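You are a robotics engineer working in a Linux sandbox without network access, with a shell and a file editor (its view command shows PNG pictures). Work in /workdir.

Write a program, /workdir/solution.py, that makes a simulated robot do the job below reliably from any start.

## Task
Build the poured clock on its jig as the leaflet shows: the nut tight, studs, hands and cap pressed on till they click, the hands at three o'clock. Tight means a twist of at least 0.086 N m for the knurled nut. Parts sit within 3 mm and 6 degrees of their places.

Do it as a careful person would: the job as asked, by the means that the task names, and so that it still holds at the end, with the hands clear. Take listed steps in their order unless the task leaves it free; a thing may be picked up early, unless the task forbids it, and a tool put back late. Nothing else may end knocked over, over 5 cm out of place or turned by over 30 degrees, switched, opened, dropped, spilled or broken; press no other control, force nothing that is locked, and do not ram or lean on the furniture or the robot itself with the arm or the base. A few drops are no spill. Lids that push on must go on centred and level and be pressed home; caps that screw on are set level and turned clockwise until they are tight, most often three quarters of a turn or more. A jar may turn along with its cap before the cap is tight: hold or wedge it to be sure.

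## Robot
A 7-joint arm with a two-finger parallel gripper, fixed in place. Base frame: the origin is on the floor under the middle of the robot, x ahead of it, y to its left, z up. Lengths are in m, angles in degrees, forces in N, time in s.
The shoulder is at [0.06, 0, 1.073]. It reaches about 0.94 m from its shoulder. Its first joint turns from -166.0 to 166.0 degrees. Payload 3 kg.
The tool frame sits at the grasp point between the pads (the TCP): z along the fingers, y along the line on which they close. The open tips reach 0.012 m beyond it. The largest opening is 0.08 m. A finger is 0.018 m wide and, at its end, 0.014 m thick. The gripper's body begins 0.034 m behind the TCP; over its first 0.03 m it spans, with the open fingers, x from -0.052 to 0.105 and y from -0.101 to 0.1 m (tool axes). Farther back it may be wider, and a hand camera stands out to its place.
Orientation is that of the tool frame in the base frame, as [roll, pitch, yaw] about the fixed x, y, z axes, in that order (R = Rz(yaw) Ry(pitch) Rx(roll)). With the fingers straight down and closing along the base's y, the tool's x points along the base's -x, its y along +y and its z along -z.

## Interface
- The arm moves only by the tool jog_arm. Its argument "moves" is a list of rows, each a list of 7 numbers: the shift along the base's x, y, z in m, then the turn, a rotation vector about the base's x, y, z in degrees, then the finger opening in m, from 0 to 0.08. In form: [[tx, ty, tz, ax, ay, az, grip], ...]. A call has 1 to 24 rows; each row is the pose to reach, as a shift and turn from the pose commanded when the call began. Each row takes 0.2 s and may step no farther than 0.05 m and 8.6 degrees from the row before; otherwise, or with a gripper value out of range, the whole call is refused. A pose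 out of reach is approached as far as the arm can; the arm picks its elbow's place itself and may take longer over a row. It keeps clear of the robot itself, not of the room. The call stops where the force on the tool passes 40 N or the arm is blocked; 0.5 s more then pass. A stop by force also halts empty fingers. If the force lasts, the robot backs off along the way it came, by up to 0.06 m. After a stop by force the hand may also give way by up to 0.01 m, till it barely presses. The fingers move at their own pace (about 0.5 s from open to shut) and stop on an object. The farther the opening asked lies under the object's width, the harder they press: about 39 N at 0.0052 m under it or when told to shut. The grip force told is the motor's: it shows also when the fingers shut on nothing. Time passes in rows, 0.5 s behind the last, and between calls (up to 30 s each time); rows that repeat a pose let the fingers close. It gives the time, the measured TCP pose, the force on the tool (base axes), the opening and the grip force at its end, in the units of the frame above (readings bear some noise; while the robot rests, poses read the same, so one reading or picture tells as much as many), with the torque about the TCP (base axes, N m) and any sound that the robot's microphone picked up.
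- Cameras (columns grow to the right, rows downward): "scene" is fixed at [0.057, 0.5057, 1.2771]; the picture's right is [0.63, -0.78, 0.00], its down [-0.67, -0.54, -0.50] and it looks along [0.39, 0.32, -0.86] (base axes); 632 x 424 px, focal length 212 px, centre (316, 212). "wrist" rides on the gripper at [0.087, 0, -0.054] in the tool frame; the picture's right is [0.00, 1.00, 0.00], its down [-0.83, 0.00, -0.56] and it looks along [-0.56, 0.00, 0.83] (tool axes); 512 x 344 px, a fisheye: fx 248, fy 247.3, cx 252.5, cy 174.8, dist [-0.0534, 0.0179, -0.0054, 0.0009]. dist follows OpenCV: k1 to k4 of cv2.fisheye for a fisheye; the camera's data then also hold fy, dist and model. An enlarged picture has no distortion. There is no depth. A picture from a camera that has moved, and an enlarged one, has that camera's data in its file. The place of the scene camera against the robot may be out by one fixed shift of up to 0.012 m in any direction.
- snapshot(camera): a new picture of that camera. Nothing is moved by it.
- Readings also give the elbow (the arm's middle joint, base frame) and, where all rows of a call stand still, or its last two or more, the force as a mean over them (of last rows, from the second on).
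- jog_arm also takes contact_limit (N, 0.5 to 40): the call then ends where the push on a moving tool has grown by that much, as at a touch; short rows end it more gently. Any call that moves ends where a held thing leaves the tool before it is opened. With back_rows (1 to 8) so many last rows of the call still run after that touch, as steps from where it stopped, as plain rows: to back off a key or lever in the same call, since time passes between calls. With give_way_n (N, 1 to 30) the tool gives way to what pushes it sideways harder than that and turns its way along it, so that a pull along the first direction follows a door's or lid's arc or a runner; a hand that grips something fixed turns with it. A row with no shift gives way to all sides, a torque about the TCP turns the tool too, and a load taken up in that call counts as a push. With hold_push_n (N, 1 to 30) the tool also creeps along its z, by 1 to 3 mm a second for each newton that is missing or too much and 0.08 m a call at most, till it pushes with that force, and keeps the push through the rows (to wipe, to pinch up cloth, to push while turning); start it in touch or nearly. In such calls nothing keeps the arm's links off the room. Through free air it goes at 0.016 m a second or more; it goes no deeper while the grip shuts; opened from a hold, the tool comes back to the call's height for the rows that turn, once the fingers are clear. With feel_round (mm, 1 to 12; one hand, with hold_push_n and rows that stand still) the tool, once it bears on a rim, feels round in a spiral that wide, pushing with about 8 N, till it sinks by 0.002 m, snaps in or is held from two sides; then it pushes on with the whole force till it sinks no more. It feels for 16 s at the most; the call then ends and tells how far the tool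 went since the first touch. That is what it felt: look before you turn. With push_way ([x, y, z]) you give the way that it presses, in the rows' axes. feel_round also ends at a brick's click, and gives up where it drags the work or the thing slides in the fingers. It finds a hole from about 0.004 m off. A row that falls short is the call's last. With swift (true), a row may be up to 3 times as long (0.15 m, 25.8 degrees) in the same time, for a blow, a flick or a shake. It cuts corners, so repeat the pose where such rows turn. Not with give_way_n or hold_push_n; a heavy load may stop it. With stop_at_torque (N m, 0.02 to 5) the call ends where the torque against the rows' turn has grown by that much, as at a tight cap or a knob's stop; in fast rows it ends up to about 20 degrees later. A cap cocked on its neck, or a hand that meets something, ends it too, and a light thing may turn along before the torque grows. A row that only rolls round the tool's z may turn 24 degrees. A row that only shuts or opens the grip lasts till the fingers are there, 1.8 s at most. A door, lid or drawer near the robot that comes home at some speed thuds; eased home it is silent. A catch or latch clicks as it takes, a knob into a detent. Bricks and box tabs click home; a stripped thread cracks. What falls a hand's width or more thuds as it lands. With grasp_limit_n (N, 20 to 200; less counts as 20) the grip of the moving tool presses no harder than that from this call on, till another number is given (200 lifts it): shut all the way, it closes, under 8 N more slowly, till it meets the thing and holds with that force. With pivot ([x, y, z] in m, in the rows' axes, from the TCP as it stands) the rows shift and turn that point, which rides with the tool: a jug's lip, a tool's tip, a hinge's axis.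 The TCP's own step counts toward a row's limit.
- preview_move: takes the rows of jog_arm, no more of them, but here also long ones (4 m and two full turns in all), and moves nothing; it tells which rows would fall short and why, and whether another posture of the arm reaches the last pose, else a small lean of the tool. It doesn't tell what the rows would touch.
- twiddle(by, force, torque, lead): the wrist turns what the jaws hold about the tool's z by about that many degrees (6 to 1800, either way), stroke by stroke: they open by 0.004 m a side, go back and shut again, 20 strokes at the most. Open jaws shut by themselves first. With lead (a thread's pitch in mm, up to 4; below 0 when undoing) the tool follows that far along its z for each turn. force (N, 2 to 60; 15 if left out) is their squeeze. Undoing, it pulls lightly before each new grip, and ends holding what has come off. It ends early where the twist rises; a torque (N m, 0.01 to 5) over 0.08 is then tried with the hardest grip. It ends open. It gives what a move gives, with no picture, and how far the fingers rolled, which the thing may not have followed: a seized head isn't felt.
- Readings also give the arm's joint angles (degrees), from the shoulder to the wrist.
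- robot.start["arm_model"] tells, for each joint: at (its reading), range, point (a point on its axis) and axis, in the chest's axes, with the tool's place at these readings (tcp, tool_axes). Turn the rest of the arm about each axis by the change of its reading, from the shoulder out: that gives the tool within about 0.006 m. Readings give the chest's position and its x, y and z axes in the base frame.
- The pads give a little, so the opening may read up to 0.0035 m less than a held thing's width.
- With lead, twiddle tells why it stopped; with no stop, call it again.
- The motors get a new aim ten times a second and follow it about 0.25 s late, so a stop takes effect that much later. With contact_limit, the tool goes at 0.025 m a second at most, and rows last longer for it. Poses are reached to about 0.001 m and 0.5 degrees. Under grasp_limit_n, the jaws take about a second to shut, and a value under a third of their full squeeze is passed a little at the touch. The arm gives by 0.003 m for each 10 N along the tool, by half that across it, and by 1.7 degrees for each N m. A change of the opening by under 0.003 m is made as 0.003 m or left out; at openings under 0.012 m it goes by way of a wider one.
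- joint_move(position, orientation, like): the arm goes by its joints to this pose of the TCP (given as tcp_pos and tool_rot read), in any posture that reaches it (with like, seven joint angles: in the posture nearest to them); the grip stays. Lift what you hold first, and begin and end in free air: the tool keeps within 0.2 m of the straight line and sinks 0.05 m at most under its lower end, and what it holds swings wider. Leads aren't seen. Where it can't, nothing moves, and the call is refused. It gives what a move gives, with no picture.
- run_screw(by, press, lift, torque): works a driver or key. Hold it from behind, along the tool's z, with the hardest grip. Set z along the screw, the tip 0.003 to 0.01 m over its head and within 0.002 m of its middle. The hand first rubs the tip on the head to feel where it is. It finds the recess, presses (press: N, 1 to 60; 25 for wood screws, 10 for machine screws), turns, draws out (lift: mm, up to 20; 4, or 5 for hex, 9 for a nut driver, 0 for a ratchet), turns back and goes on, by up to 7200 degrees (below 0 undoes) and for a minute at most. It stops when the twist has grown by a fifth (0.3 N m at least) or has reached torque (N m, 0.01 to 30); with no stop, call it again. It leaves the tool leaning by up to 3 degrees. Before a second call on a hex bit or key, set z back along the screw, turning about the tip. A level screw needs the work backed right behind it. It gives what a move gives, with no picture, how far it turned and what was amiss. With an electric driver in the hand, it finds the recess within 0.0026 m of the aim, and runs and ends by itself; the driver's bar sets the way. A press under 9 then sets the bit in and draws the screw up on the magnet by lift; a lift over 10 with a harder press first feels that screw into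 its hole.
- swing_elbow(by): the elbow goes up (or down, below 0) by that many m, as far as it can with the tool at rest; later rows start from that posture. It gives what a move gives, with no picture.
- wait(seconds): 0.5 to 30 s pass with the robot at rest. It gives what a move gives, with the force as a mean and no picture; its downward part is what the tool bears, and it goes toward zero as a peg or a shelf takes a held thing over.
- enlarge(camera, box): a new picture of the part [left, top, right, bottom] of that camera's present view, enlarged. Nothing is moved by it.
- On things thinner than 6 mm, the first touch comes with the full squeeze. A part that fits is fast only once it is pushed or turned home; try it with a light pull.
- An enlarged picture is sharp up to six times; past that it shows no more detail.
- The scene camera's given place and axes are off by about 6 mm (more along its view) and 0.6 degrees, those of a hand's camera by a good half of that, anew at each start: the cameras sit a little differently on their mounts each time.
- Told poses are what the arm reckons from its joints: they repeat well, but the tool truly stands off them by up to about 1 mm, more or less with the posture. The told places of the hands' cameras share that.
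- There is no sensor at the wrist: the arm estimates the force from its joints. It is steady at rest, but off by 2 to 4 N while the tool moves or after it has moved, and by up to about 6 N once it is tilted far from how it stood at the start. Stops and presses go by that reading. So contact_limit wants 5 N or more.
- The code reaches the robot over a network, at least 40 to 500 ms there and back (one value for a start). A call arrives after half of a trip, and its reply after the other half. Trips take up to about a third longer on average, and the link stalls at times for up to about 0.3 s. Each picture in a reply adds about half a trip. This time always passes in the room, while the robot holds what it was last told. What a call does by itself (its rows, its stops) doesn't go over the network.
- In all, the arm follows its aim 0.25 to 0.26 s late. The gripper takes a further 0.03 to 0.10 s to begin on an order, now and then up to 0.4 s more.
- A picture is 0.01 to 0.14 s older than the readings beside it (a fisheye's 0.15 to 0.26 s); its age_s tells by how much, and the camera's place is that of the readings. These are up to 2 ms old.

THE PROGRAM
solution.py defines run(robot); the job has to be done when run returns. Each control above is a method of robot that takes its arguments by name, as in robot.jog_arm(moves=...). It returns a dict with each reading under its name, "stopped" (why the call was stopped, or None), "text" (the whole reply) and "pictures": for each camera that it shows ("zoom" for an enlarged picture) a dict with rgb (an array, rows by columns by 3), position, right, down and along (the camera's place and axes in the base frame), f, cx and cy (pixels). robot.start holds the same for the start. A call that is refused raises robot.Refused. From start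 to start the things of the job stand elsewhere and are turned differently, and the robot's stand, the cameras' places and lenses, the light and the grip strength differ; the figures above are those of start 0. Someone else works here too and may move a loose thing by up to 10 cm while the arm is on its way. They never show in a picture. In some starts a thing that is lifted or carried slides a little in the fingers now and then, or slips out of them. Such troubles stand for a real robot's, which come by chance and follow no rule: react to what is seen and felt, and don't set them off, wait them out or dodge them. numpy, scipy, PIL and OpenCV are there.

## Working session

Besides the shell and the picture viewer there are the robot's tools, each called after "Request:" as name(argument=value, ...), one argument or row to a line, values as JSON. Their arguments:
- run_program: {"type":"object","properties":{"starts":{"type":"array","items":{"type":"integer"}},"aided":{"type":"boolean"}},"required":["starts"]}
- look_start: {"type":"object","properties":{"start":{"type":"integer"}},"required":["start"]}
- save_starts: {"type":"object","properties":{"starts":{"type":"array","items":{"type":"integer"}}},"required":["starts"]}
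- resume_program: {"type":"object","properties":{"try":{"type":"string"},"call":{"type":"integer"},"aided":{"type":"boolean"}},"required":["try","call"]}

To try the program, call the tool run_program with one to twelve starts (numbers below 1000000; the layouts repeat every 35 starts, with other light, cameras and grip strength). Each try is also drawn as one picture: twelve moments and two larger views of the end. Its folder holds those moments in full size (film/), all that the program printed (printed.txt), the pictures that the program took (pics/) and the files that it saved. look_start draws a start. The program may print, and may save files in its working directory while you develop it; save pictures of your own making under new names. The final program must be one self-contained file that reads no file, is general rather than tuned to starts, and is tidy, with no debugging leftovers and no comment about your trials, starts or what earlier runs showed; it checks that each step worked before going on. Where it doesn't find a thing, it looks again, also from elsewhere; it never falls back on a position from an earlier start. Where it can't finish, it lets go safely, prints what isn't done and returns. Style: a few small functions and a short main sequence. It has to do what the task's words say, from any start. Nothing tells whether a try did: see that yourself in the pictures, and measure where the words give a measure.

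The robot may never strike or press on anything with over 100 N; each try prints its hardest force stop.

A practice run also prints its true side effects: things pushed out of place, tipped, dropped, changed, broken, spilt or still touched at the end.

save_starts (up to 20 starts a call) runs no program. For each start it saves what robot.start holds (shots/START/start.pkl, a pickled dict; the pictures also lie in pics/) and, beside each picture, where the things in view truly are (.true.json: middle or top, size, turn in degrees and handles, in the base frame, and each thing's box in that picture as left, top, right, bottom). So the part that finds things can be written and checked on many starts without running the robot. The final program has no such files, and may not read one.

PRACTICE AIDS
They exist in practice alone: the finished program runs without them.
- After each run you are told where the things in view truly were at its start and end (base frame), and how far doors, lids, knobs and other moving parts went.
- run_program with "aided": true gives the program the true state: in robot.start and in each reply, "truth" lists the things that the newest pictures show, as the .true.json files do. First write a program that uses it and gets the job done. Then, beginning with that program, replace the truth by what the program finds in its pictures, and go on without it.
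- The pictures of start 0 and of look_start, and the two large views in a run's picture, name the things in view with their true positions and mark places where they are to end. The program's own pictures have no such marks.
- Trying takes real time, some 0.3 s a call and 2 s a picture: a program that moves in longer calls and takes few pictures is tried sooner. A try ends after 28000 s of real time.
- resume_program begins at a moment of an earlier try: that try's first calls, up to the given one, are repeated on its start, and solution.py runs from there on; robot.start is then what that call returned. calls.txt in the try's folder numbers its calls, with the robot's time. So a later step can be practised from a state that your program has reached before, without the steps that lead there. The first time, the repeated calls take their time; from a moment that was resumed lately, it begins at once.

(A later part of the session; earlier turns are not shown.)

```bash
cd /workdir; cat src/a_base.py src/c_kit.py
```

```text
"""Builds the poured clock on its jig, step by step as the leaflet shows.

Lengths are in m, angles in degrees and forces in N. The jig's frame has its origin under the
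middle of the nest, x toward three o'clock and y toward twelve.
"""
from contextlib import suppress
from itertools import chain, product
from types import SimpleNamespace as Record

import cv2
import numpy as np
from scipy import ndimage
from scipy.optimize import least_squares
from scipy.signal import fftconvolve
from scipy.spatial.transform import Rotation

UP = np.array([0.0, 0.0, 1.0])
SHOULDER = np.array([0.06, 0.0, 1.073])
REACH = 0.705
TIPS = 0.012
TABLE = 0.740
TRAVEL = 0.850


class Trouble(Exception):
    """A step that did not work out."""


# ---------------------------------------------------------------- geometry

def unit(degrees):
    a = np.radians(degrees)
    return np.stack([np.cos(a), np.sin(a), 0 * a], -1)


def bearing(v):
    return np.degrees(np.arctan2(v[1], v[0]))


def wrap(degrees, period=360):
    return (degrees + period / 2) % period - period / 2


def flat(v):
    return np.linalg.norm(np.asarray(v)[..., :2], axis=-1)


def at_height(point, z):
    return np.array([point[0], point[1], z])


def turned(*rotvec):
    return cv2.Rodrigues(np.radians(rotvec))[0]


def rotvec(axes):
    return Rotation.from_matrix(axes).as_rotvec(degrees=True)


def grid(xs, ys, z, step):
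    """Points all over a level rectangle, as rows and columns."""
    x, y = np.meshgrid(*[np.linspace(a, b, round((b - a) / step) + 1) for a, b in (xs, ys)])
    return np.stack([x, y, np.full_like(x, z)], -1)


class Pose:
    """A place and three axes; pose @ x takes points or poses out of its frame, pose + v shifts it."""

    def __init__(self, pos=(0, 0, 0), axes=np.eye(3)):
        self.pos, self.axes = np.array(pos, float), axes
        self.yaw = bearing(axes[:, 0])

    def __matmul__(self, other):
        if isinstance(other, Pose):
            return Pose(self @ other.pos, self.axes @ other.axes)
        return self.pos + np.asarray(other) @ self.axes.T

    def __add__(self, shift):
        return Pose(self.pos + shift, self.axes)

    def inverse(self):
        return Pose(-self.pos @ self.axes, self.axes.T)

    def nudged(self, change):
        """Shifted along and turned about its own axes."""
        return self @ Pose(change[:3], turned(*change[3:]))

    def apart(self, other):
        """The distance and the angle to another pose."""
        return np.linalg.norm(self.pos - other.pos), np.linalg.norm(rotvec(self.axes.T @ other.axes))

    def tilt(self):
        return np.degrees(np.arccos(min(self.axes[2, 2], 1)))


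def level(pos, yaw=0.0):
    return Pose(pos, turned(0, 0, yaw))


def tool_axes(yaw, pitch=0.0, roll=0.0):
    """Fingers down with the camera looking along yaw; pitch raises the camera's side."""
    return turned(0, 0, yaw) @ turned(0, 180 + pitch, 0) @ turned(roll, 0, 0)


# ---------------------------------------------------------------- the arm

def attitude(tool):
    """The tool's lean about x and y, and its yaw."""
    axis = np.cross(tool.axes[:, 2], UP)
    lean = axis / (flat(axis) + 1e-12) * np.degrees(np.arctan2(flat(axis), -tool.axes[2, 2]))
    return np.array([lean[0], lean[1], bearing(turned(*-lean) @ tool.axes[:, 1]) - 90])


def wrist_turn(tool):
    """How far the last joint stands from the middle of its range."""
    return wrap(attitude(tool)[2] - bearing(tool.pos - SHOULDER) - 45)


def overreach(tool):
    flange = tool @ [0, 0, -0.207] - SHOULDER
    outward = flange - tool.axes[:, 2] * (flange @ tool.axes[:, 2])
    return np.linalg.norm(flange - 0.088 * outward / np.linalg.norm(outward)) - REACH


def within_reach(tool, point):
    """The pose, leant toward the shoulder about a point as far as the arm's length calls for."""
    turn = turned(*2 * unit(bearing(point - SHOULDER) - 90))
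    for _ in range(20):
        if overreach(tool) > 0:
            tool = Pose(point + turn @ (tool.pos - point), turn @ tool.axes)
    return tool


def clearances(tool, opening, points):
    """How far the points stay from the fingers, their roots, the body, the camera and the wrist."""
    half = opening / 2
    lows = np.array([[-0.009], [-0.012], [-0.024], [-0.054], [-0.06]])
    highs = np.array([[0.009, half + 0.014, TIPS], [0.012, half + 0.028, -0.008], [0.024, 0.102, -0.035],
                      [0.112, 0.025, -0.042], [0.06, 0.09, -0.1]])
    x, y, z = (tool.inverse() @ points).T
    gaps = [lows - x, x - highs[:, :1], np.abs(y) - highs[:, 1:2], z - highs[:, 2:]]
    return np.max(gaps, axis=0).min(axis=1, initial=1.0)


def path(start, goal, step, unwind=False):
    """Poses on the straight way; with unwind the tool turns the way that the last joint has room for."""
    first, way = attitude(start), goal.pos - start.pos
    turn = wrap(attitude(goal) - first)
    if unwind:
        swing = wrist_turn(goal) - wrist_turn(start)
        turn[2] = swing + wrap(turn[2] - swing)
    count = int(max(np.linalg.norm(way) / step, np.linalg.norm(turn) / 7.5)) + 1
    states = np.linspace([*start.pos, *first], [*goal.pos, *first + turn], count + 1)[1:]
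    return [Pose(state[:3], turned(*state[3:5], 0) @ tool_axes(state[5])) for state in states]


def raised(pose, z):
    return pose + max(z - pose.pos[2], 0) * UP


class Arm:
    """Moves the tool. aim is its commanded pose, pose its measured one; things are clouds of points to avoid."""

    def __init__(self, robot):
        self.robot, self.heard, self.things = robot, '', {}
        self.read(robot.start)
        self.aim, self.grip, self.rests = self.pose, min(self.opening, 0.08), 0

    def read(self, reply):
        self.reply, self.opening = reply, reply['opening']
        self.pose = Pose(reply['tcp_pos'], Rotation.from_euler('xyz', reply['tool_rot'], degrees=True).as_matrix())
        self.heard += str(reply.get('heard', ''))

    def obstacles(self):
        return np.concatenate([np.zeros((0, 3)), *self.things.values()])

    def is_clear(self, tool, opening=0.08):
        return clearances(tool, opening, self.obstacles()).min() > 0.01

    def follow(self, steps, **options):
        """Runs through (pose, opening) steps; tells whether the last one was reached."""
        for first in range(0, len(steps), 24):
            some = steps[first:first + 24]
            rows = [[*pose.pos - self.aim.pos, *rotvec(pose.axes @ self.aim.axes.T), grip] for pose, grip in some]
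            self.read(self.robot.jog_arm(moves=np.array(rows).tolist(), **options))
            self.aim, self.grip = some[-1]
            if self.reply['stopped'] or 'out of reach' in self.reply['text'] or 'hold_push_n' in options:
                self.aim, self.rests = self.pose, 0
                if 'left the tool' in str(self.reply['stopped']):
                    raise Trouble('it slipped out of the fingers')
                return False
        return True

    def move(self, goal, step=0.02, rest=0, **options):
        return self.follow([(pose, self.grip) for pose in path(self.aim, goal, step) + [goal] * rest], **options)

        self.follow([(self.aim, opening)] * 3)

    def sink(self, goal, limit=7):
        """Goes down to a pose, slowly at the end, and stops at a touch; gives how far over the pose it is then."""
        way = self.aim.pos - goal.pos
        near = goal + way * 0.008 / max(way[2], 0.008)
        poses = path(self.aim, near, 0.005) + path(near, goal, 0.0015)
        self.follow([(pose, self.grip) for pose in poses], contact_limit=limit)
        return self.pose.pos[2] - goal.pos[2]

    def settle(self):
        """Draws the aim toward the pose that is measured in free air, since the two part at each touch."""
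        self.rests += 1
        gap = self.aim.inverse() @ self.pose
        self.aim = self.aim.nudged(np.r_[gap.pos, rotvec(gap.axes)] / min(self.rests, 6))

    def rise(self, z=TRAVEL):
        if self.pose.pos[2] < z - 0.005 and self.move(raised(self.aim, z), rest=1):
            self.settle()

    def unwind(self):
        """Rolls the hand to the middle of the last joint's range."""
        roll = np.mean(self.robot.start['arm_model']['range'][6]) - self.reply['joint angles'][6]
        self.follow([(self.aim @ level((0, 0, 0), angle), self.grip) for angle in np.linspace(0, roll, int(abs(roll) / 8) + 2)])

    def straighten(self):
        """Brings a twisted arm back to a plain posture; the hand has to be high over the table."""
        if abs(self.reply['joint angles'][2]) > 45:
            like = [bearing(self.pose.pos - SHOULDER), 10, 0, 115, 0, 55, -45 - wrist_turn(self.pose)]
            with suppress(self.robot.Refused):
                self.read(self.robot.joint_move(position=self.reply['tcp_pos'], orientation=self.reply['tool_rot'], like=like))
                self.aim, self.rests = self.pose, 0

    def go(self, poses, grip):
        if not self.follow([(pose, grip) for pose in poses + poses[-1:]]):
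            raise Trouble('the arm did not get where it was sent')
        self.settle()

    def travel(self, goal, grip=None):
        """Takes the empty hand to a pose by way of a height that clears the things on the table."""
        for z in np.arange(TRAVEL, 1.0, 0.015):
            if all(map(self.is_clear, path(raised(self.aim, z), raised(goal, z), 0.045, True))):
                break
        self.rise(z)
        self.go(path(self.aim, raised(goal, z), 0.045, True) + path(raised(goal, z), goal, 0.02), grip or self.grip)


# ---------------------------------------------------------------- the kit

def disc(radius, *heights, at=(0.0, 0.0)):
    """Corners of a disc, or with two heights of a cylinder."""
    return np.concatenate([radius * unit(np.arange(0, 360, 10.0)) + [*at, z] for z in heights])


def block(xs, ys, zs):
    return np.array(list(product(xs, ys, zs)))


def all_round(step, axes=np.eye(3)):
    return [turned(0, 0, yaw) @ axes for yaw in range(0, 360, step)]


def grips(width, tips=-0.0015, turns=range(0, 360, 15), x=0.0):
    """Ways to grip a part: the tool's yaw, the width between the pads, and where the fingertips go."""
    return [(turn, width, np.array([x, 0, tips])) for turn in turns]


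def kind(name, colour, solids, holes=(), margin=0.003, postures=(np.eye(3),), **traits):
    """A kind of thing, made of convex solids. A part's origin is the middle of where it is gripped.

    squeeze: the opening asked to hold it; seat: its origin's height once it is fitted; snug: how far over
    its seat it first bears when it has found its way in; tipped: by how much it has fallen over;
    rights_itself: if it leans, the closing pads set it upright."""
    corners = np.concatenate(solids)
    traits = {'squeeze': 0.0, 'snug': 0.002, 'tipped': 0, 'rights_itself': False, **traits}
    return Record(name=name, colour=colour, solids=solids, holes=holes, margin=margin, postures=postures,
                  corners=corners, size=np.linalg.norm(corners, axis=1).max(), top=corners[:, 2].max(),
                  bottom=corners[:, 2].min(), width=np.ptp(corners[:, 1]), **traits)


def fallen(upright, tipped):
    """The kind tipped over by so many degrees, with its foot toward x."""
    solids = [solid @ turned(0, tipped, 0) for solid in upright.solids]
    corners, ways = np.concatenate(solids), []
    for turn in range(0, 360, 15):
        across, along = unit(turn + 90.0), unit(float(turn))
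        low, high = np.percentile(corners @ across, (0, 100))
        tips = (low + high) / 2 * across + 0.002 * along[0] * along + (corners[:, 2].min() + 0.002) * UP
        ways.append((turn, high - low, tips))
    return kind(upright.name, upright.colour, solids, postures=all_round(10), tipped=tipped,
                grips=ways + grips(0.009, 0.0032, (90, 270)) * (tipped == 90),
                foot=upright.bottom * turned(0, tipped, 0)[2])


def on_its_head(upright):
    return kind(upright.name, upright.colour, [solid * [1, 1, -1] for solid in upright.solids],
                grips=upright.grips, tipped=180, foot=np.array([upright.width / 2, 0, 0]))


def ring(name, colour, width, thickness, tips, **traits):
    return kind(name, colour, [disc(width / 2, -thickness / 2, thickness / 2)], [disc(0.0042, 0)],
                grips=grips(width, tips), **traits)


def stud(name, colour, width, plain):
    """plain: how little the brightness varies over its top."""
    head = np.concatenate([disc(width / 2, -0.0045, 0.0037), disc(width / 2 - 0.0008, 0.0045)])
    peg = np.concatenate([disc(0.0025, -0.0045, -0.0097), disc(0.0015, -0.0115)])
    return kind(name, colour, [head, peg], grips=grips(width), seat=0.7895, snug=0.0059, plain=plain, rights_itself=True)


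def hand(name, length, bore, seat):
    widths = (0.006, 0.003), (0.72 * length, 0.0045), (length, 0.0004)
    blade = np.concatenate([block([x], (-y, y), (-0.001, 0.001)) for x, y in widths])
    ways = [way for width, x in ((0.014, 0), (0.009, 0.02), (0.009, 0.03)) for way in grips(width, -0.0025, (0, 180), x)]
    return kind(name, WHITE, [disc(0.007, -0.003, 0.003), blade], [disc(bore / 2, 0)], postures=all_round(6),
                grips=ways, seat=seat, snug=0.005)


RACK_TOP, PLATE_TOP, NEST_TOP, REST_TOP = 0.754, 0.758, 0.763, 0.772
CASE_TOP, FACE_TOP, SPINDLE_TOP = 0.774, 0.785, 0.816
WALLS = [block(xs, ys, (-0.005, 0)) for xs, ys in (
    ((-0.034, 0.034), (-0.034, -0.029)), ((-0.034, -0.029), (-0.034, 0.034)), ((0.029, 0.034), (-0.034, 0.034)),
    ((-0.034, -0.0095), (0.029, 0.034)), ((0.0095, 0.034), (0.029, 0.034)))]
POSTS = [disc(radius, -0.005, top, at=(side * x, y)) for side in (-1, 1) for radius, top, x, y in (
    (0.006, 0.0125, 0.031, 0.0664), (0.006, 0.0125, 0.0707, 0.019), (0.006, 0.0125, 0.046, -0.046), (0.004, 0.025, 0.0288, -0.081))]
POSTS.append(disc(0.006, -0.005, 0.0125, at=(0, -0.08)))
NEST = kind('nest', BLACK, WALLS + POSTS, margin=0.006, postures=all_round(3))
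PLATE = kind('jig', WOOD_ON_TABLE, [block((-0.085, 0.085), (-0.095, 0.095), [0])], margin=0.03, postures=all_round(15)[:12])
LEAFLET_FOOT = kind('leaflet', NOT_TABLE, [block((-0.12, 0.12), (0, 0.01), [0])], margin=0.01)
RACK_HOLE = kind('hole', DARK, [disc(0.0032, 0)], margin=0.004)

HOURS = 0.06 * unit(90 - 30.0 * np.arange(13))
HALVES = [np.concatenate([disc(0.0625, -0.008, 0, at=(x, 0.0292)), block([0], [-0.1034], (-0.008, 0))]) for x in (-0.0442, 0.0442)]
FACE = kind('face', BLACK, HALVES, margin=0.015, postures=all_round(5))
RINGS = kind('face', CREAM, [disc(0.0046, 0) + mark for mark in HOURS[1:]], [disc(0.0027, 0) + mark for mark in HOURS[1:]])
RING = kind('ring', CREAM, [disc(0.0046, 0)])

CASE = np.concatenate([block((-0.028, 0.028), (-0.0265, 0.0265), (-0.0163, -0.0033)),
                       block((-0.0265, 0.0265), (-0.028, 0.028), (-0.0163, -0.0033)),
                       block((-0.0265, 0.0265), (-0.0265, 0.0265), (-0.0178, -0.0018))])
MOVEMENT = kind('movement', BLACK, [CASE], margin=0.006, postures=all_round(6)[:15], grips=grips(0.008, 0.003), seat=0.7754)
SPINDLE = kind('spindle', BRIGHT, [disc(0.004, 0.013, 0.020), disc(0.00275, 0.020, 0.0295), disc(0.0017, 0.0295, 0.042)])
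TAB_HOLE = kind('tab', UNLIKE_OUTSIDE, [disc(0.004, -0.0152, at=(0, 0.0402))])
RUBBER = ring('rubber washer', SOOT, 0.028, 0.003, tips=-0.003, squeeze=0.024, seat=0.7755)
BRASS = ring('brass washer', GOLD, 0.020, 0.0016, tips=-0.0023, squeeze=0.0165, seat=0.7858)
NUT = ring('nut', GOLD, 0.0218, 0.008, tips=-0.003, seat=0.7903)
GOLD_STUD = stud('gold stud', GOLD, 0.015, 0.045)
WHITE_STUD = stud('white stud', WHITE, 0.012, 0.024)
WHITE_STUDS = kind('studs', WHITE, [WHITE_STUD.solids[0] + HOURS[hour] for hour in range(12) if hour % 3])
HOUR_HAND = hand('hour hand', 0.040, 0.0055, 0.7992)
MINUTE_HAND = hand('minute hand', 0.054, 0.0034, 0.8065)
CAP = kind('cap', GOLD, [np.concatenate([disc(0.006, -0.0045, 0.0045), disc(0.002, 0.007)])],
           grips=grips(0.012, -0.002), seat=0.815, snug=0.004, rights_itself=True)
FALLEN = [fallen(GOLD_STUD, 90), fallen(GOLD_STUD, 50), fallen(WHITE_STUD, 90), fallen(WHITE_STUD, 57), fallen(CAP, 90)]
PARTS = [MOVEMENT, RUBBER, BRASS, NUT, GOLD_STUD, WHITE_STUD, HOUR_HAND, MINUTE_HAND, CAP, *FALLEN]
```

```bash
cd /workdir; cat src/e_handle.py
```

```text
# ---------------------------------------------------------------- taking and placing

PLAY = 0.008


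def awkwardness(tool, opening, obstacles):
    """How badly a pose of the tool suits the room round it and the arm."""
    near = obstacles[(flat(obstacles - tool.pos) < 0.2) & (obstacles[:, 2] > tool.pos[2] - TIPS - 0.0005)]
    room = clearances(tool, opening, near)
    crowding = np.maximum(0.005 - room, 0).sum() + 3 * np.maximum(-room, 0).sum()
    lowness = max(0.765 - (tool @ [[0.112, 0, -0.042], [0, -0.102, -0.035], [0, 0.102, -0.035]])[:, 2].min(), 0)
    twist = wrist_turn(tool)
    return 1000 * (crowding + 5 * lowness + max(overreach(tool), 0)) + 3 * (twist / 135) ** 8 + abs(twist + 60) / 200


def choose_grip(bench, part, goals):
    """The tool's pose in the part's frame, and the width there, that suit best where it lies and at one of its goals."""
    obstacles, options = np.concatenate([bench.arm.obstacles(), clutter(bench, part)]), []
    obstacles = obstacles[flat(obstacles - part.pose.pos) < 0.2]
    pitches = (0, -8, 8, -16, 16) + (24, 32) * int(bench.way_out(part.pose.pos).any())
    for (turn, width, tips), pitch in product(part.kind.grips, pitches):
        middle = Pose(tips, tool_axes(turn, pitch)) @ Pose([0, 0, -TIPS])
        later = min(awkwardness(goal @ middle, 0, obstacles[:0]) for goal in goals[::3])
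        roll = np.degrees(np.arcsin((part.pose @ middle).axes[2, 1]))
        if part.kind.rights_itself:
            middle = Pose(tips, tool_axes(turn, pitch, roll)) @ Pose([0, 0, -TIPS])
        askew = abs(pitch) / 8 + abs(roll) / (4 if part.kind.rights_itself else 1) + 100 * tips[2]
        askew += 150 * flat(tips) + 300 * abs(width - part.kind.width)
        for shift in (0, -0.005, 0.005) + (-0.008, 0.008) * bool(part.kind.tipped):
            grip = middle @ Pose([shift, 0, 0])
            dip = max(tips[2] - 0.001 - (grip @ [[-0.009, 0, TIPS], [0.009, 0, TIPS]])[:, 2].min(), 0)
            cost = awkwardness(part.pose @ (grip + dip * UP), width + PLAY, obstacles) + 300 * abs(shift) + 1000 * dip
            options.append((cost + later + askew, grip + dip * UP, width))
    return min(options, key=lambda option: option[0])[1:]


def safe_height(bench, tool):
    """The least height at which the tool in this pose, and the held part, clear what stands on the table."""
    points, kind, part = bench.arm.obstacles(), bench.held.kind, tool @ bench.held.hold
    under = points[flat(points - part.pos) < kind.size + 0.015, 2].max(initial=REST_TOP)
    tool += (under + 0.008 - (part @ kind.corners)[:, 2].min()) * UP
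    while not bench.arm.is_clear(tool, bench.held.width):
        tool += 0.005 * UP
    return tool.pos[2]


def ferry(bench, goal):
    """Carries the held part gently and no higher than need be, and ends in this pose of the tool."""
    arm = bench.arm
    poses = [arm.aim] + path(arm.aim, goal, 0.015, True)
    rows = np.arange(len(poses))
    ramps = 0.015 * np.maximum(np.abs(rows - rows[:, None]) - 1, 0)
    heights = np.max([safe_height(bench, pose) for pose in poses] - ramps, axis=1)
    poses = [Pose(at_height(pose.pos, z), pose.axes) for pose, z in zip(poses, heights)]
    arm.go(path(arm.aim, poses[0], 0.02) + poses[1:] + path(poses[-1], goal, 0.01), arm.grip)


def grasp(bench, part, grip, width):
    """Grips a part after a last look at it."""
    arm, kind = bench.arm, part.kind
    arm.travel(part.pose @ grip @ Pose([0, 0, -0.045]), width + PLAY)
    view = bench.eye.zoom(part.pose.pos, kind.size + 0.008)
    pose, _ = fit([*part.views, view], kind, part.pose, SPREAD, (0.0015, 0.0008))
    if fit([view], kind, pose, SPREAD / 4, [0.001])[1] < 0.3 and not bench.way_out(pose.pos).any():
        raise Trouble('it is no longer where it was')
    pose = Pose(pose.pos, turned(0, 0, pose.yaw - part.pose.yaw) @ part.pose.axes)
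    if arm.sink(pose @ grip) > max(0.004 if kind.tipped else 0.0025, 0.0015 - (grip @ [0, 0, TIPS])[2]):
        reach = (width + PLAY) / 2 + 0.007
        arm.things[tuple(arm.pose.pos)] = arm.pose @ block((-0.005, 0.005), (-reach, reach), [TIPS])
        raise Trouble('the fingers met something')
    arm.follow([(arm.aim, max(width - 0.0005, kind.squeeze + 0.0035))] + [(arm.aim, kind.squeeze)] * 3)
    hold = arm.pose.inverse() @ pose
    squared = turned(-np.degrees(np.arcsin(hold.axes[1, 2])), 0, 0) @ hold.axes
    bench.held = Record(kind=kind, width=width, hold=Pose(hold.pos * [1, 0, 1], squared), home=arm.aim)


def take(bench, part, grip, width):
    arm, way = bench.arm, bench.way_out(part.pose.pos)
    grasp(bench, part, grip, width)
    if way.any():
        arm.move(arm.aim + 0.015 * way + 0.003 * UP, step=0.004)
    arm.rise(safe_height(bench, arm.aim))
    check_grip(bench)


def is_held(bench):
    arm, width, kind = bench.arm, bench.held.width, bench.held.kind
    least = max(min(width, kind.width) - 0.0045, kind.squeeze + 0.0007)
    return least < arm.opening < width + 0.002 and 'left the tool' not in str(arm.reply['stopped'])


def check_grip(bench):
    if not is_held(bench):
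        raise Trouble('it is not in the fingers')


def take_aim(bench, goal, place, lean):
    """Finds how the part sits in the fingers now, and where the place's mark is; gives the tool's pose for the goal.

    lean: by about how much the part may have tipped in the fingers."""
    held, tool = bench.held, bench.arm.pose
    check_grip(bench)
    view = bench.eye.zoom(tool @ held.hold.pos - 0.008 * UP, held.kind.size + 0.016)
    pose, quality = fit([view], held.kind, view.tool @ held.hold, [0.0006, 0.0006, 0.002, lean, lean, 3],
                        (0.003, 0.003, 0.001, 0.0006))
    if quality > 0.4:
        held.hold = view.tool.inverse() @ pose
    if place.mark:
        mark, quality = fit([view], place.mark, Pose(at_height(goal.pos, place.rim)), [0.002, 0.002, 0, 0, 0, 0])
        goal = Pose(at_height(mark.pos, goal.pos[2]), goal.axes) if quality > 0.6 else goal
    return goal @ held.hold.inverse()


def destination(goals, rim, snug, mark=None):
    """Where a part goes: its possible poses, the height that it has to pass, and what shows at that height."""
    return Record(goals=goals, rim=rim, snug=snug, mark=mark)


def lower(bench, place):
    """Lowers the held part into the handiest goal; gives the tool's pose for that goal."""
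    arm, held = bench.arm, bench.held
    goal = min(place.goals, key=lambda goal: awkwardness(goal @ held.hold.inverse(), held.width + PLAY, arm.obstacles()))
    over = (place.rim + 0.003 - (goal @ held.kind.corners)[:, 2].min()) * UP
    ferry(bench, goal @ held.hold.inverse() + over + 0.012 * UP)
    for attempt, lean in enumerate((1.5, 3 if place.mark else 6, 6, 6)):
        tool = take_aim(bench, goal, place, lean)
        arm.move(tool + over, step=0.005, rest=1)
        arm.settle()
        if arm.sink(tool, 6) < place.snug:
            return tool
        if attempt or not place.mark:
            arm.follow([(arm.aim, arm.grip)] * 3, hold_push_n=9, feel_round=2 + attempt / 2, push_way=[0, 0, -1])
            tool = Pose(at_height(arm.pose.pos, tool.pos[2]), tool.axes)
            if arm.pose.pos[2] < tool.pos[2] or arm.sink(tool, 6) < place.snug:
                return tool
        arm.rise(tool.pos[2] + over[2] + 0.012)
    raise Trouble('it did not find its way in')


def release(bench):
    bench.arm.set_grip(bench.held.width + PLAY)
    bench.held = None


def carry(bench, part, place):
    """Takes a part and lowers it into a place, still held."""
    take(bench, part, *choose_grip(bench, part, place.goals))
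    return lower(bench, place)


def stand_up(bench, part):
    """Lays a part in the open. If it has fallen over, the tipped hand then takes it and is tipped back.

    A stud goes into the rack, but one that stands on its head is only laid on its side. Gives where the part is put."""
    spot, heading = open_spot(bench), bench.jig.yaw + 75
    racked = part.kind.tipped < 180 and 'stud' in part.kind.name
    foot = free_rack_hole(bench) - 0.005 * UP if racked else spot
    carry(bench, part, destination([level(spot - part.kind.bottom * UP, heading)], TABLE, 0.02))
    release(bench)
    laid = examine(bench, part.kind, spot + 0.015 * UP)
    if laid and laid.kind.tipped == part.kind.tipped == 180:
        laid.pose = level(laid.pose.pos, heading)
    elif not laid or laid.kind.tipped % 180 == 0 or part.kind.tipped == 180 or abs(wrap(laid.pose.yaw - heading)) > 35:
        return spot + 0.015 * UP
    kind, heel = laid.kind, -0.002 if laid.kind.tipped == 180 else -0.0045
    take(bench, laid, Pose([heel, 0, kind.bottom + 0.0008], tool_axes(180, 47)) @ Pose([0.009, 0, -TIPS]), kind.width)
    goal = level(foot, bench.jig.yaw - 90) @ Pose([0.0007, 0, 0], turned(0, min(kind.tipped, 73), 0)) @ Pose(-kind.foot)
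    lower(bench, destination([goal], foot[2] + 0.005, 0.003 if racked else 0.02))
    release(bench)
    return at_height(foot, 0.755)


def is_hemmed_in(bench, part, place):
    """Tells whether the part can only be taken far from its middle, or at a steep slant."""
    grip = choose_grip(bench, part, place.goals)[0]
    return flat(grip.pos) > 0.012 or abs(grip.axes[2, 0]) > 0.35


def put_in(bench, kind, place):
    """Finds a part of this kind and lowers it into its place, still held."""
    part = find(bench, kind, place.goals[0].pos)
    for _ in range(3):
        if part and (part.kind.tipped or is_hemmed_in(bench, part, place)):
            part = examine(bench, kind, stand_up(bench, part))
    if not part or part.kind.tipped:
        raise Trouble('it did not stay upright')
    return carry(bench, part, place)


def clicked(arm):
    return arm.heard.rfind('snap') > arm.heard.rfind('pop')


def press(arm, tool):
    """Presses ever harder toward this pose of the tool until something snaps or slides, then eases off."""
    for depth in np.arange(1, 7) * 0.003:
        if clicked(arm) or arm.reply['force'][2] > 26 or arm.pose.pos[2] < tool.pos[2] - 0.0015:
            break
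        arm.move(tool + -depth * UP, step=0.0012, contact_limit=32)
    arm.move(Pose(at_height(tool.pos, arm.pose.pos[2]), tool.axes))
    return clicked(arm)


def touch(bench, point, opening, force=6):
    """Sets the fingertips, this far apart, down on what lies under a point; gives how far over the point that is."""
    arm = bench.arm
    tool = within_reach(Pose(point + (TIPS + bench.sag) * UP, tool_axes(attitude(arm.aim)[2])), point)
    arm.move(raised(arm.aim, tool.pos[2] + 0.014))
    arm.move(raised(tool, arm.aim.pos[2]))
    arm.set_grip(opening)
    arm.sink(tool + -0.004 * UP, force)
    return arm.pose.pos[2] - tool.pos[2]


def let_go(bench):
    """Puts back what is still in the fingers, notes where the work was left, and lifts the hand clear."""
    arm = bench.arm
    if bench.held and is_held(bench):
        with suppress(Trouble):
            ferry(bench, bench.held.home + 0.02 * UP)
            arm.sink(bench.held.home)
    bench.held, bench.left_at = None, arm.pose.pos
    arm.set_grip(min(max(arm.opening + PLAY, 0.02), 0.08))
    arm.rise()


def persist(bench, step, *details):
    """Does a step, and after trouble does it again from its start."""
    bench.left_at, bench.arm.heard = None, ''
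    for _ in range(5):
        try:
            return step(bench, *details)
        except Trouble as trouble:
            print(f'{step.__name__}: {trouble}')
            let_go(bench)
    raise Trouble(f'{step.__name__} failed again and again')
```

```bash
cd /workdir; cat src/f_steps.py
```

```text
# ---------------------------------------------------------------- the steps

def any_turn(point):
    return [Pose(point, axes) for axes in all_round(15)]


def look_round(bench):
    """Finds the jig and the leaflet, and sets the camera right."""
    find_jig(bench)
    for spot in SPOTS:
        bench.survey(spot)
    find_leaflet(bench)
    calibrate(bench)
    measure_jig(bench)
    for _, movement in max((bench.sightings(spot, MOVEMENT)[:1] for spot in SPOTS), key=lambda found: [score for score, _ in found]):
        bench.arm.things['movement'] = movement @ np.concatenate([grid((-0.03, 0.03), (-0.03, 0.03), 0.002, 0.006).reshape(-1, 3), disc(0.008, 0.043)])


def spindle_in_nest(bench):
    """Where the spindle stands, if the movement is down in the nest; else None."""
    top = bench.jig + CASE_TOP * UP
    views = bench.stereo(top.pos + 0.025 * UP, 0.03)
    spindle, quality = fit(views, SPINDLE, top, [0.002, 0.002, 0.003, 0.01, 0.01, 0.01], (0.002, 0.001, 0.0006))
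    return spindle if quality > 0.4 and spindle.apart(top)[0] < 0.003 else None


def seat_movement(bench):
    """Its top then tells by how much the fingertips stand lower here than the arm reckons."""
    bench.arm.things.pop('movement', None)
    spindle = bench.left_at is not None and spindle_in_nest(bench)
    if not spindle:
        put_in(bench, MOVEMENT, destination([bench.jig + MOVEMENT.seat * UP], NEST_TOP, MOVEMENT.snug))
        release(bench)
        spindle = spindle_in_nest(bench)
    sag = touch(bench, at_height(spindle.pos, CASE_TOP), 0.016) if spindle else np.inf
    if abs(sag) > 0.003:
        raise Trouble('it is not down in the nest')
    bench.spindle, bench.sag = at_height(spindle.pos, 0), sag
    bench.arm.things['spindle'] = bench.spindle + disc(0.002, SPINDLE_TOP)
    bench.fitted.append(bench.spindle)


def stud_in_the_way(bench):
    """A loose stud that the face would cover or hem in, or None."""
    for spot in SPOTS[0], SPOTS[3]:
        bench.survey(spot)
        seen = [(score, kind, pose.pos) for kind in (GOLD_STUD, WHITE_STUD) for score, pose in bench.sightings(spot, kind)]
        for score, kind, point in sorted(seen, key=lambda sighting: -sighting[0]):
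            distance, least = flat(point - bench.spindle), 0.56 if on_lugs(bench, point) or point[2] > REST_TOP else 0.42
            if score > least and 0.03 < distance < 0.16 and not (distance > 0.11 and on_wood(bench.surveys[spot], point)):
                part = examine(bench, kind, point)
                if part:
                    return part


def clear_studs(bench):
    for _ in range(12):
        part = stud_in_the_way(bench)
        if not part:
            return
        if part.kind.tipped:
            stand_up(bench, part)
        else:
            carry(bench, part, destination(any_turn(free_rack_hole(bench) + 0.005 * UP), RACK_TOP, 0.003))
            release(bench)


def washer_is_on(bench, kind):
    return abs(touch(bench, at_height(bench.spindle, kind.seat + kind.top), 0.012)) < 0.001


def put_washer(bench, kind):
    """A washer that left the fingers over the spindle may have fallen into its place."""
    if bench.left_at is not None and flat(bench.left_at - bench.spindle) < 0.02 and washer_is_on(bench, kind):
        return
    put_in(bench, kind, destination(any_turn(at_height(bench.spindle, kind.seat + 0.003)), SPINDLE_TOP, kind.snug))
    release(bench)
    if not washer_is_on(bench, kind):
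        raise Trouble('it does not lie on its seat')


def scoop(face, lift, slope, opening):
    """The tool on its side, its lower finger under the face's tip, which it has tipped up by lift degrees."""
    edge = face @ ([0, 0.04, -0.008] - turned(-lift, 0, 0) @ [0, 0.131, 0])
    return Pose(edge, tool_axes(face.yaw + 180, 0, 90 - slope)) @ Pose([0, -opening / 2, 0.008])


def guide(arm, steps, trail):
    """Follows steps and adds them to a trail; where the hand is held up, it goes back along the whole trail."""
    trail += steps
    if not arm.follow(steps):
        here = np.argmin([pose.apart(arm.pose)[0] for pose, _ in trail])
        arm.follow([(pose, arm.grip) for pose in path(arm.aim, trail[here][0], 0.005)] + trail[here::-1])
        raise Trouble('the hand was held up')


def take_face(bench):
    """Slips a finger under the face's tip, tips it up on its rest and pinches it; gives the hand's trail."""
    arm, face, trail = bench.arm, find_face(bench), []
    face = ring_pose([bench.look(face.pos, 0.075, height=0.2, lean=5, pitch=15)], face)
    face = level(at_height(face.pos, REST_TOP + 0.008), face.yaw)
    under = scoop(face, 0, 48, 0.05) + -0.0015 * UP
    before = under + -0.045 * face.axes[:, 1]
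    aside = max(wrap(face.yaw + 150 - bearing(before.pos - SHOULDER)), 0)
    arm.travel(Pose(before.pos + 0.12 * UP, tool_axes(face.yaw + 180 - aside, 0, 55)), 0.05)
    if not (arm.move(before + 0.1 * UP) and arm.move(before, step=0.005, contact_limit=8)):
        raise Trouble('the hand met something')
    guide(arm, [(pose, 0.05) for pose in path(before, under, 0.005) + [under] * 2], trail)
    tipping = [*np.linspace((0, 48, 0.05), (8, 42, 0.04), 9), *np.linspace((8, 42, 0.04), (12, 37, 0.028), 7)]
    guide(arm, [(scoop(face, *state), state[2]) for state in tipping] + [(scoop(face, 12, 37, 0.02), 0.0)] * 6, trail)
    guide(arm, [(scoop(face, *state), 0.0) for state in np.linspace((12, 37, 0.02), (22, 25, 0.009), 11)], trail)
    lifted = Pose(at_height(arm.aim.pos, 0.875), tool_axes(face.yaw + 180, 0, 80))
    guide(arm, [(pose, 0.0) for pose in path(arm.aim, lifted, 0.008) + [lifted]], trail)
    if arm.opening < 0.003:
        raise Trouble('it is not in the fingers')
    return trail


def face_in_hand(bench):
    """The pose of the face's middle in the tool's frame, from its outline seen edge on."""
    views = [bench.eye.enlarge(box) for box in ([192, 0, 312, 110], [192, 220, 312, 340])]
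    middle = Pose([0, 0.083, 0])
    outline = kind('face', BLACK, [middle @ np.concatenate(HALVES) + 0.004 * UP])
    pinch, quality = fit(views, outline, views[0].tool @ Pose(axes=turned(90, 0, 0)),
                         [0.002, 0.004, 0.001, 1, 1, 5], (0.006, 0.003, 0.001, 0.0006))
    return views[0].tool.inverse() @ pinch @ middle


def lay_face(bench):
    """Threads the face onto the spindle, sloping as the hand needs it, and lets its tip down by opening."""
    def tool(z, slope):
        return Pose(at_height(bench.spindle, z), jig.axes @ turned(-slope, 0, 0)) @ hold.inverse()

    arm, jig, hold = bench.arm, bench.jig, Pose([0, 0, 0.083], turned(90, 0, 0))
    trail = take_face(bench)
    guide(arm, [(pose, 0.0) for pose in path(arm.aim, tool(0.846, 10), 0.02) + [tool(0.846, 10)]], trail)
    hold = face_in_hand(bench)
    guide(arm, [(pose, 0.0) for pose in path(arm.aim, tool(0.828, 10), 0.005) + [tool(0.828, 10)]], trail)
    threading = [*np.linspace((0.828, 10), (0.824, 10), 4), *np.linspace((0.824, 10), (0.8065, 16), 14)]
    guide(arm, [(tool(*state), 0.0) for state in threading], trail)
    arm.follow([(arm.aim, opening) for opening in (0.012, 0.012, 0.016, 0.02, 0.02, *np.linspace(0.024, 0.06, 10), 0.06)])
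    arm.follow([(pose, 0.08) for pose in path(arm.aim, arm.aim + -0.045 * jig.axes[:, 1], 0.004)])
    arm.rise(0.92)
    arm.things['face'] = face_points(level(at_height(bench.spindle, FACE_TOP), jig.yaw))


def measure_face(bench):
    goal = level(at_height(bench.spindle, FACE_TOP), bench.jig.yaw)
    face = ring_pose([bench.look(goal.pos, 0.07, turn=turn) for turn in (0, 90)], goal)
    if flat(face.pos - goal.pos) > 0.003 or face.apart(goal)[1] > 6 or face.tilt() > 1.2:
        raise Trouble('the face does not lie on the jig as it should')
    bench.face = level(at_height(face.pos, 0), face.yaw)


def seat_face(bench):
    """Presses the face down over the bush with a fingertip on either side of the spindle."""
    arm, top = bench.arm, at_height(bench.spindle, FACE_TOP)
    arm.travel(Pose(top + 0.05 * UP, tool_axes(bench.jig.yaw + 180)), 0.016)
    for width in (2, 3, 4):
        if touch(bench, top, 0.016, 10) < 0.001:
            break
        arm.follow([(arm.aim, arm.grip)] * 3, hold_push_n=12, feel_round=width, push_way=[0, 0, -1])
    measure_face(bench)


def twiddle(bench, by, torque):
    """Turns the nut from a centred grip; tells whether it met this twist."""
    arm = bench.arm
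    arm.move(Pose(at_height(bench.spindle, 0.8015), tool_axes(attitude(arm.aim)[2])), step=0.003, rest=1)
    reply = arm.robot.twiddle(by=by, force=15, lead=1.25, torque=torque)
    arm.read(reply)
    arm.aim, arm.grip, arm.rests = arm.pose, NUT.width + 0.012, 0
    arm.set_grip(arm.grip)
    arm.unwind()
    return 'twist' in str(reply['stopped'])


def start_nut(bench):
    seat = at_height(bench.spindle, NUT.seat)
    put_in(bench, NUT, destination(any_turn(seat + 0.0075 * UP), SPINDLE_TOP, NUT.snug))
    release(bench)


def find_nut(bench):
    """The nut's middle, once it is down on the washer."""
    seat = Pose(at_height(bench.spindle, NUT.seat))
    nut, quality = fit(bench.stereo(seat.pos, 0.025), NUT, seat, SPREAD)
    if quality < 0.4 or nut.pos[2] > NUT.seat + 0.002:
        raise Trouble('the nut is not down')
    return nut.pos


def tighten_nut(bench):
    """Runs the nut down, then tries it twice more, as hard as the pads bear without slipping."""
    bench.arm.travel(Pose(at_height(bench.spindle, 0.83), tool_axes(bearing(bench.spindle - SHOULDER) + 45)), 0.032)
    bench.arm.unwind()
    for by, torques in (720, [0.12] * 5), *[(90, [0.2, 0.2, 0.16, 0.14, 0.12])] * 2:
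        if not any(twiddle(bench, by, torque) for torque in torques):
            raise Trouble('it does not get tight')
    find_nut(bench)


def press_home(bench, tool):
    """Presses the held part on till it clicks; if the grip is too weak for that, the fingertips do it."""
    arm, kind = bench.arm, bench.held.kind
    top = tool @ bench.held.hold.pos + kind.top * UP
    press(arm, tool)
    release(bench)
    if not clicked(arm):
        height = touch(bench, top, 0.007 if kind.holes else 0.0)
        if height > kind.snug or not (press(arm, arm.aim + -height * UP) or touch(bench, top, arm.grip) < 0.0009):
            raise Trouble(f'the {kind.name} does not click')


def set_stud(bench, hour):
    kind = WHITE_STUD if hour % 3 else GOLD_STUD
    seat = bench.face @ HOURS[hour] + kind.seat * UP
    press_home(bench, put_in(bench, kind, destination(any_turn(seat), FACE_TOP, kind.snug, RING)))
    bench.arm.things[hour] = seat + disc(kind.width / 2, kind.top)[::3]
    bench.fitted.append(seat)


def measure_dial(bench):
    """The work has some play in the jig, so the spindle and the hours are found anew."""
    bench.spindle = at_height(find_nut(bench), 0)
    guess = level(at_height(bench.spindle, WHITE_STUD.seat), bench.face.yaw)
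    studs, quality = fit([bench.look(guess.pos, 0.07)], WHITE_STUDS, guess, SPREAD, (0.004, 0.002, 0.001, 0.0006))
    if quality < 0.4:
        raise Trouble('the studs do not show where they should')
    bench.face = level(bench.spindle, studs.yaw)


def on_spindle(bench, kind, goal):
    """The part that sits on the spindle about as its goal has it, or None."""
    views, turns = bench.stereo(goal.pos, kind.size + 0.015), [0] if kind is CAP else range(-40, 41, 5)
    fits = [fit(views, kind, goal.nudged([0, 0, z, 0, 0, turn]), SPREAD) for z, turn in product((0, 0.005), turns)]
    pose, quality = best(fits)
    if quality > 0.55 and flat(pose.pos - goal.pos) < 0.003:
        return Record(kind=kind, pose=level(pose.pos, pose.yaw), views=views)


def check_seat(bench, kind, goal):
    part = on_spindle(bench, kind, goal)
    if not part or part.pose.apart(goal)[0] > 0.003 or part.pose.apart(goal)[1] > 6:
        raise Trouble(f'the {kind.name} does not sit as it should')
    bench.face = level(at_height(part.pose.pos, 0), bench.face.yaw)


def point_hand(bench, part, goal):
    """Grips a hand that sits loose on the spindle and turns it to its hour; gives the tool's pose for its seat."""
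    arm, ways = bench.arm, [Pose((TIPS - 0.0025) * UP, tool_axes(turn)) for turn in (0, 180)]
    grasp(bench, part, min(ways, key=lambda grip: abs(wrist_turn(goal @ grip))), part.kind.width)
    check_grip(bench)
    hub = arm.aim @ bench.held.hold.pos
    arm.move(Pose(hub, goal.axes) @ bench.held.hold.inverse(), rest=1)
    return arm.aim + (goal.pos[2] - hub[2]) * UP


def set_hand(bench, kind, hour):
    """A hand that has clicked no longer turns, so it is first laid on loose and looked at."""
    goal = bench.face @ level(kind.seat * UP, bearing(HOURS[hour]))
    part = bench.left_at is not None and on_spindle(bench, kind, goal)
    if not part and not clicked(bench.arm):
        put_in(bench, kind, destination([goal], SPINDLE_TOP, kind.snug))
        release(bench)
        part = on_spindle(bench, kind, goal)
    if part and not clicked(bench.arm):
        press_home(bench, point_hand(bench, part, goal))
    check_seat(bench, kind, goal)


def set_cap(bench):
    goal = bench.face + CAP.seat * UP
    if not clicked(bench.arm):
        press_home(bench, put_in(bench, CAP, destination(any_turn(goal.pos), SPINDLE_TOP, CAP.snug)))
    check_seat(bench, CAP, goal)


STEPS = [('the look round', look_round),
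         ('the movement', seat_movement),
         ('clearing the jig', clear_studs),
         ('the rubber washer', put_washer, RUBBER),
         ('the face', lay_face),
         ('seating the face', seat_face),
         ('the brass washer', put_washer, BRASS),
         ('the nut', start_nut),
         ('tightening the nut', tighten_nut),
         ('finding the holes', measure_face),
         *[(f'the stud at {hour}', set_stud, hour) for hour in (12, 3, 6, 9, 1, 2, 4, 5, 7, 8, 10, 11)],
         ('finding the spindle', measure_dial),
         ('the hour hand', set_hand, HOUR_HAND, 3),
         ('the minute hand', set_hand, MINUTE_HAND, 12),
         ('the cap', set_cap)]


def run(robot):
    bench = Bench(robot)
    for done, (name, *step) in enumerate(STEPS):
        try:
            persist(bench, *step)
        except (Trouble, robot.Refused) as trouble:
            print(f'Stopped at {name}: {trouble}. Not done:', ', '.join(left[0] for left in STEPS[done:]))
            break
    with suppress(Trouble, robot.Refused):
        let_go(bench)
        bench.arm.rise(0.95)
```

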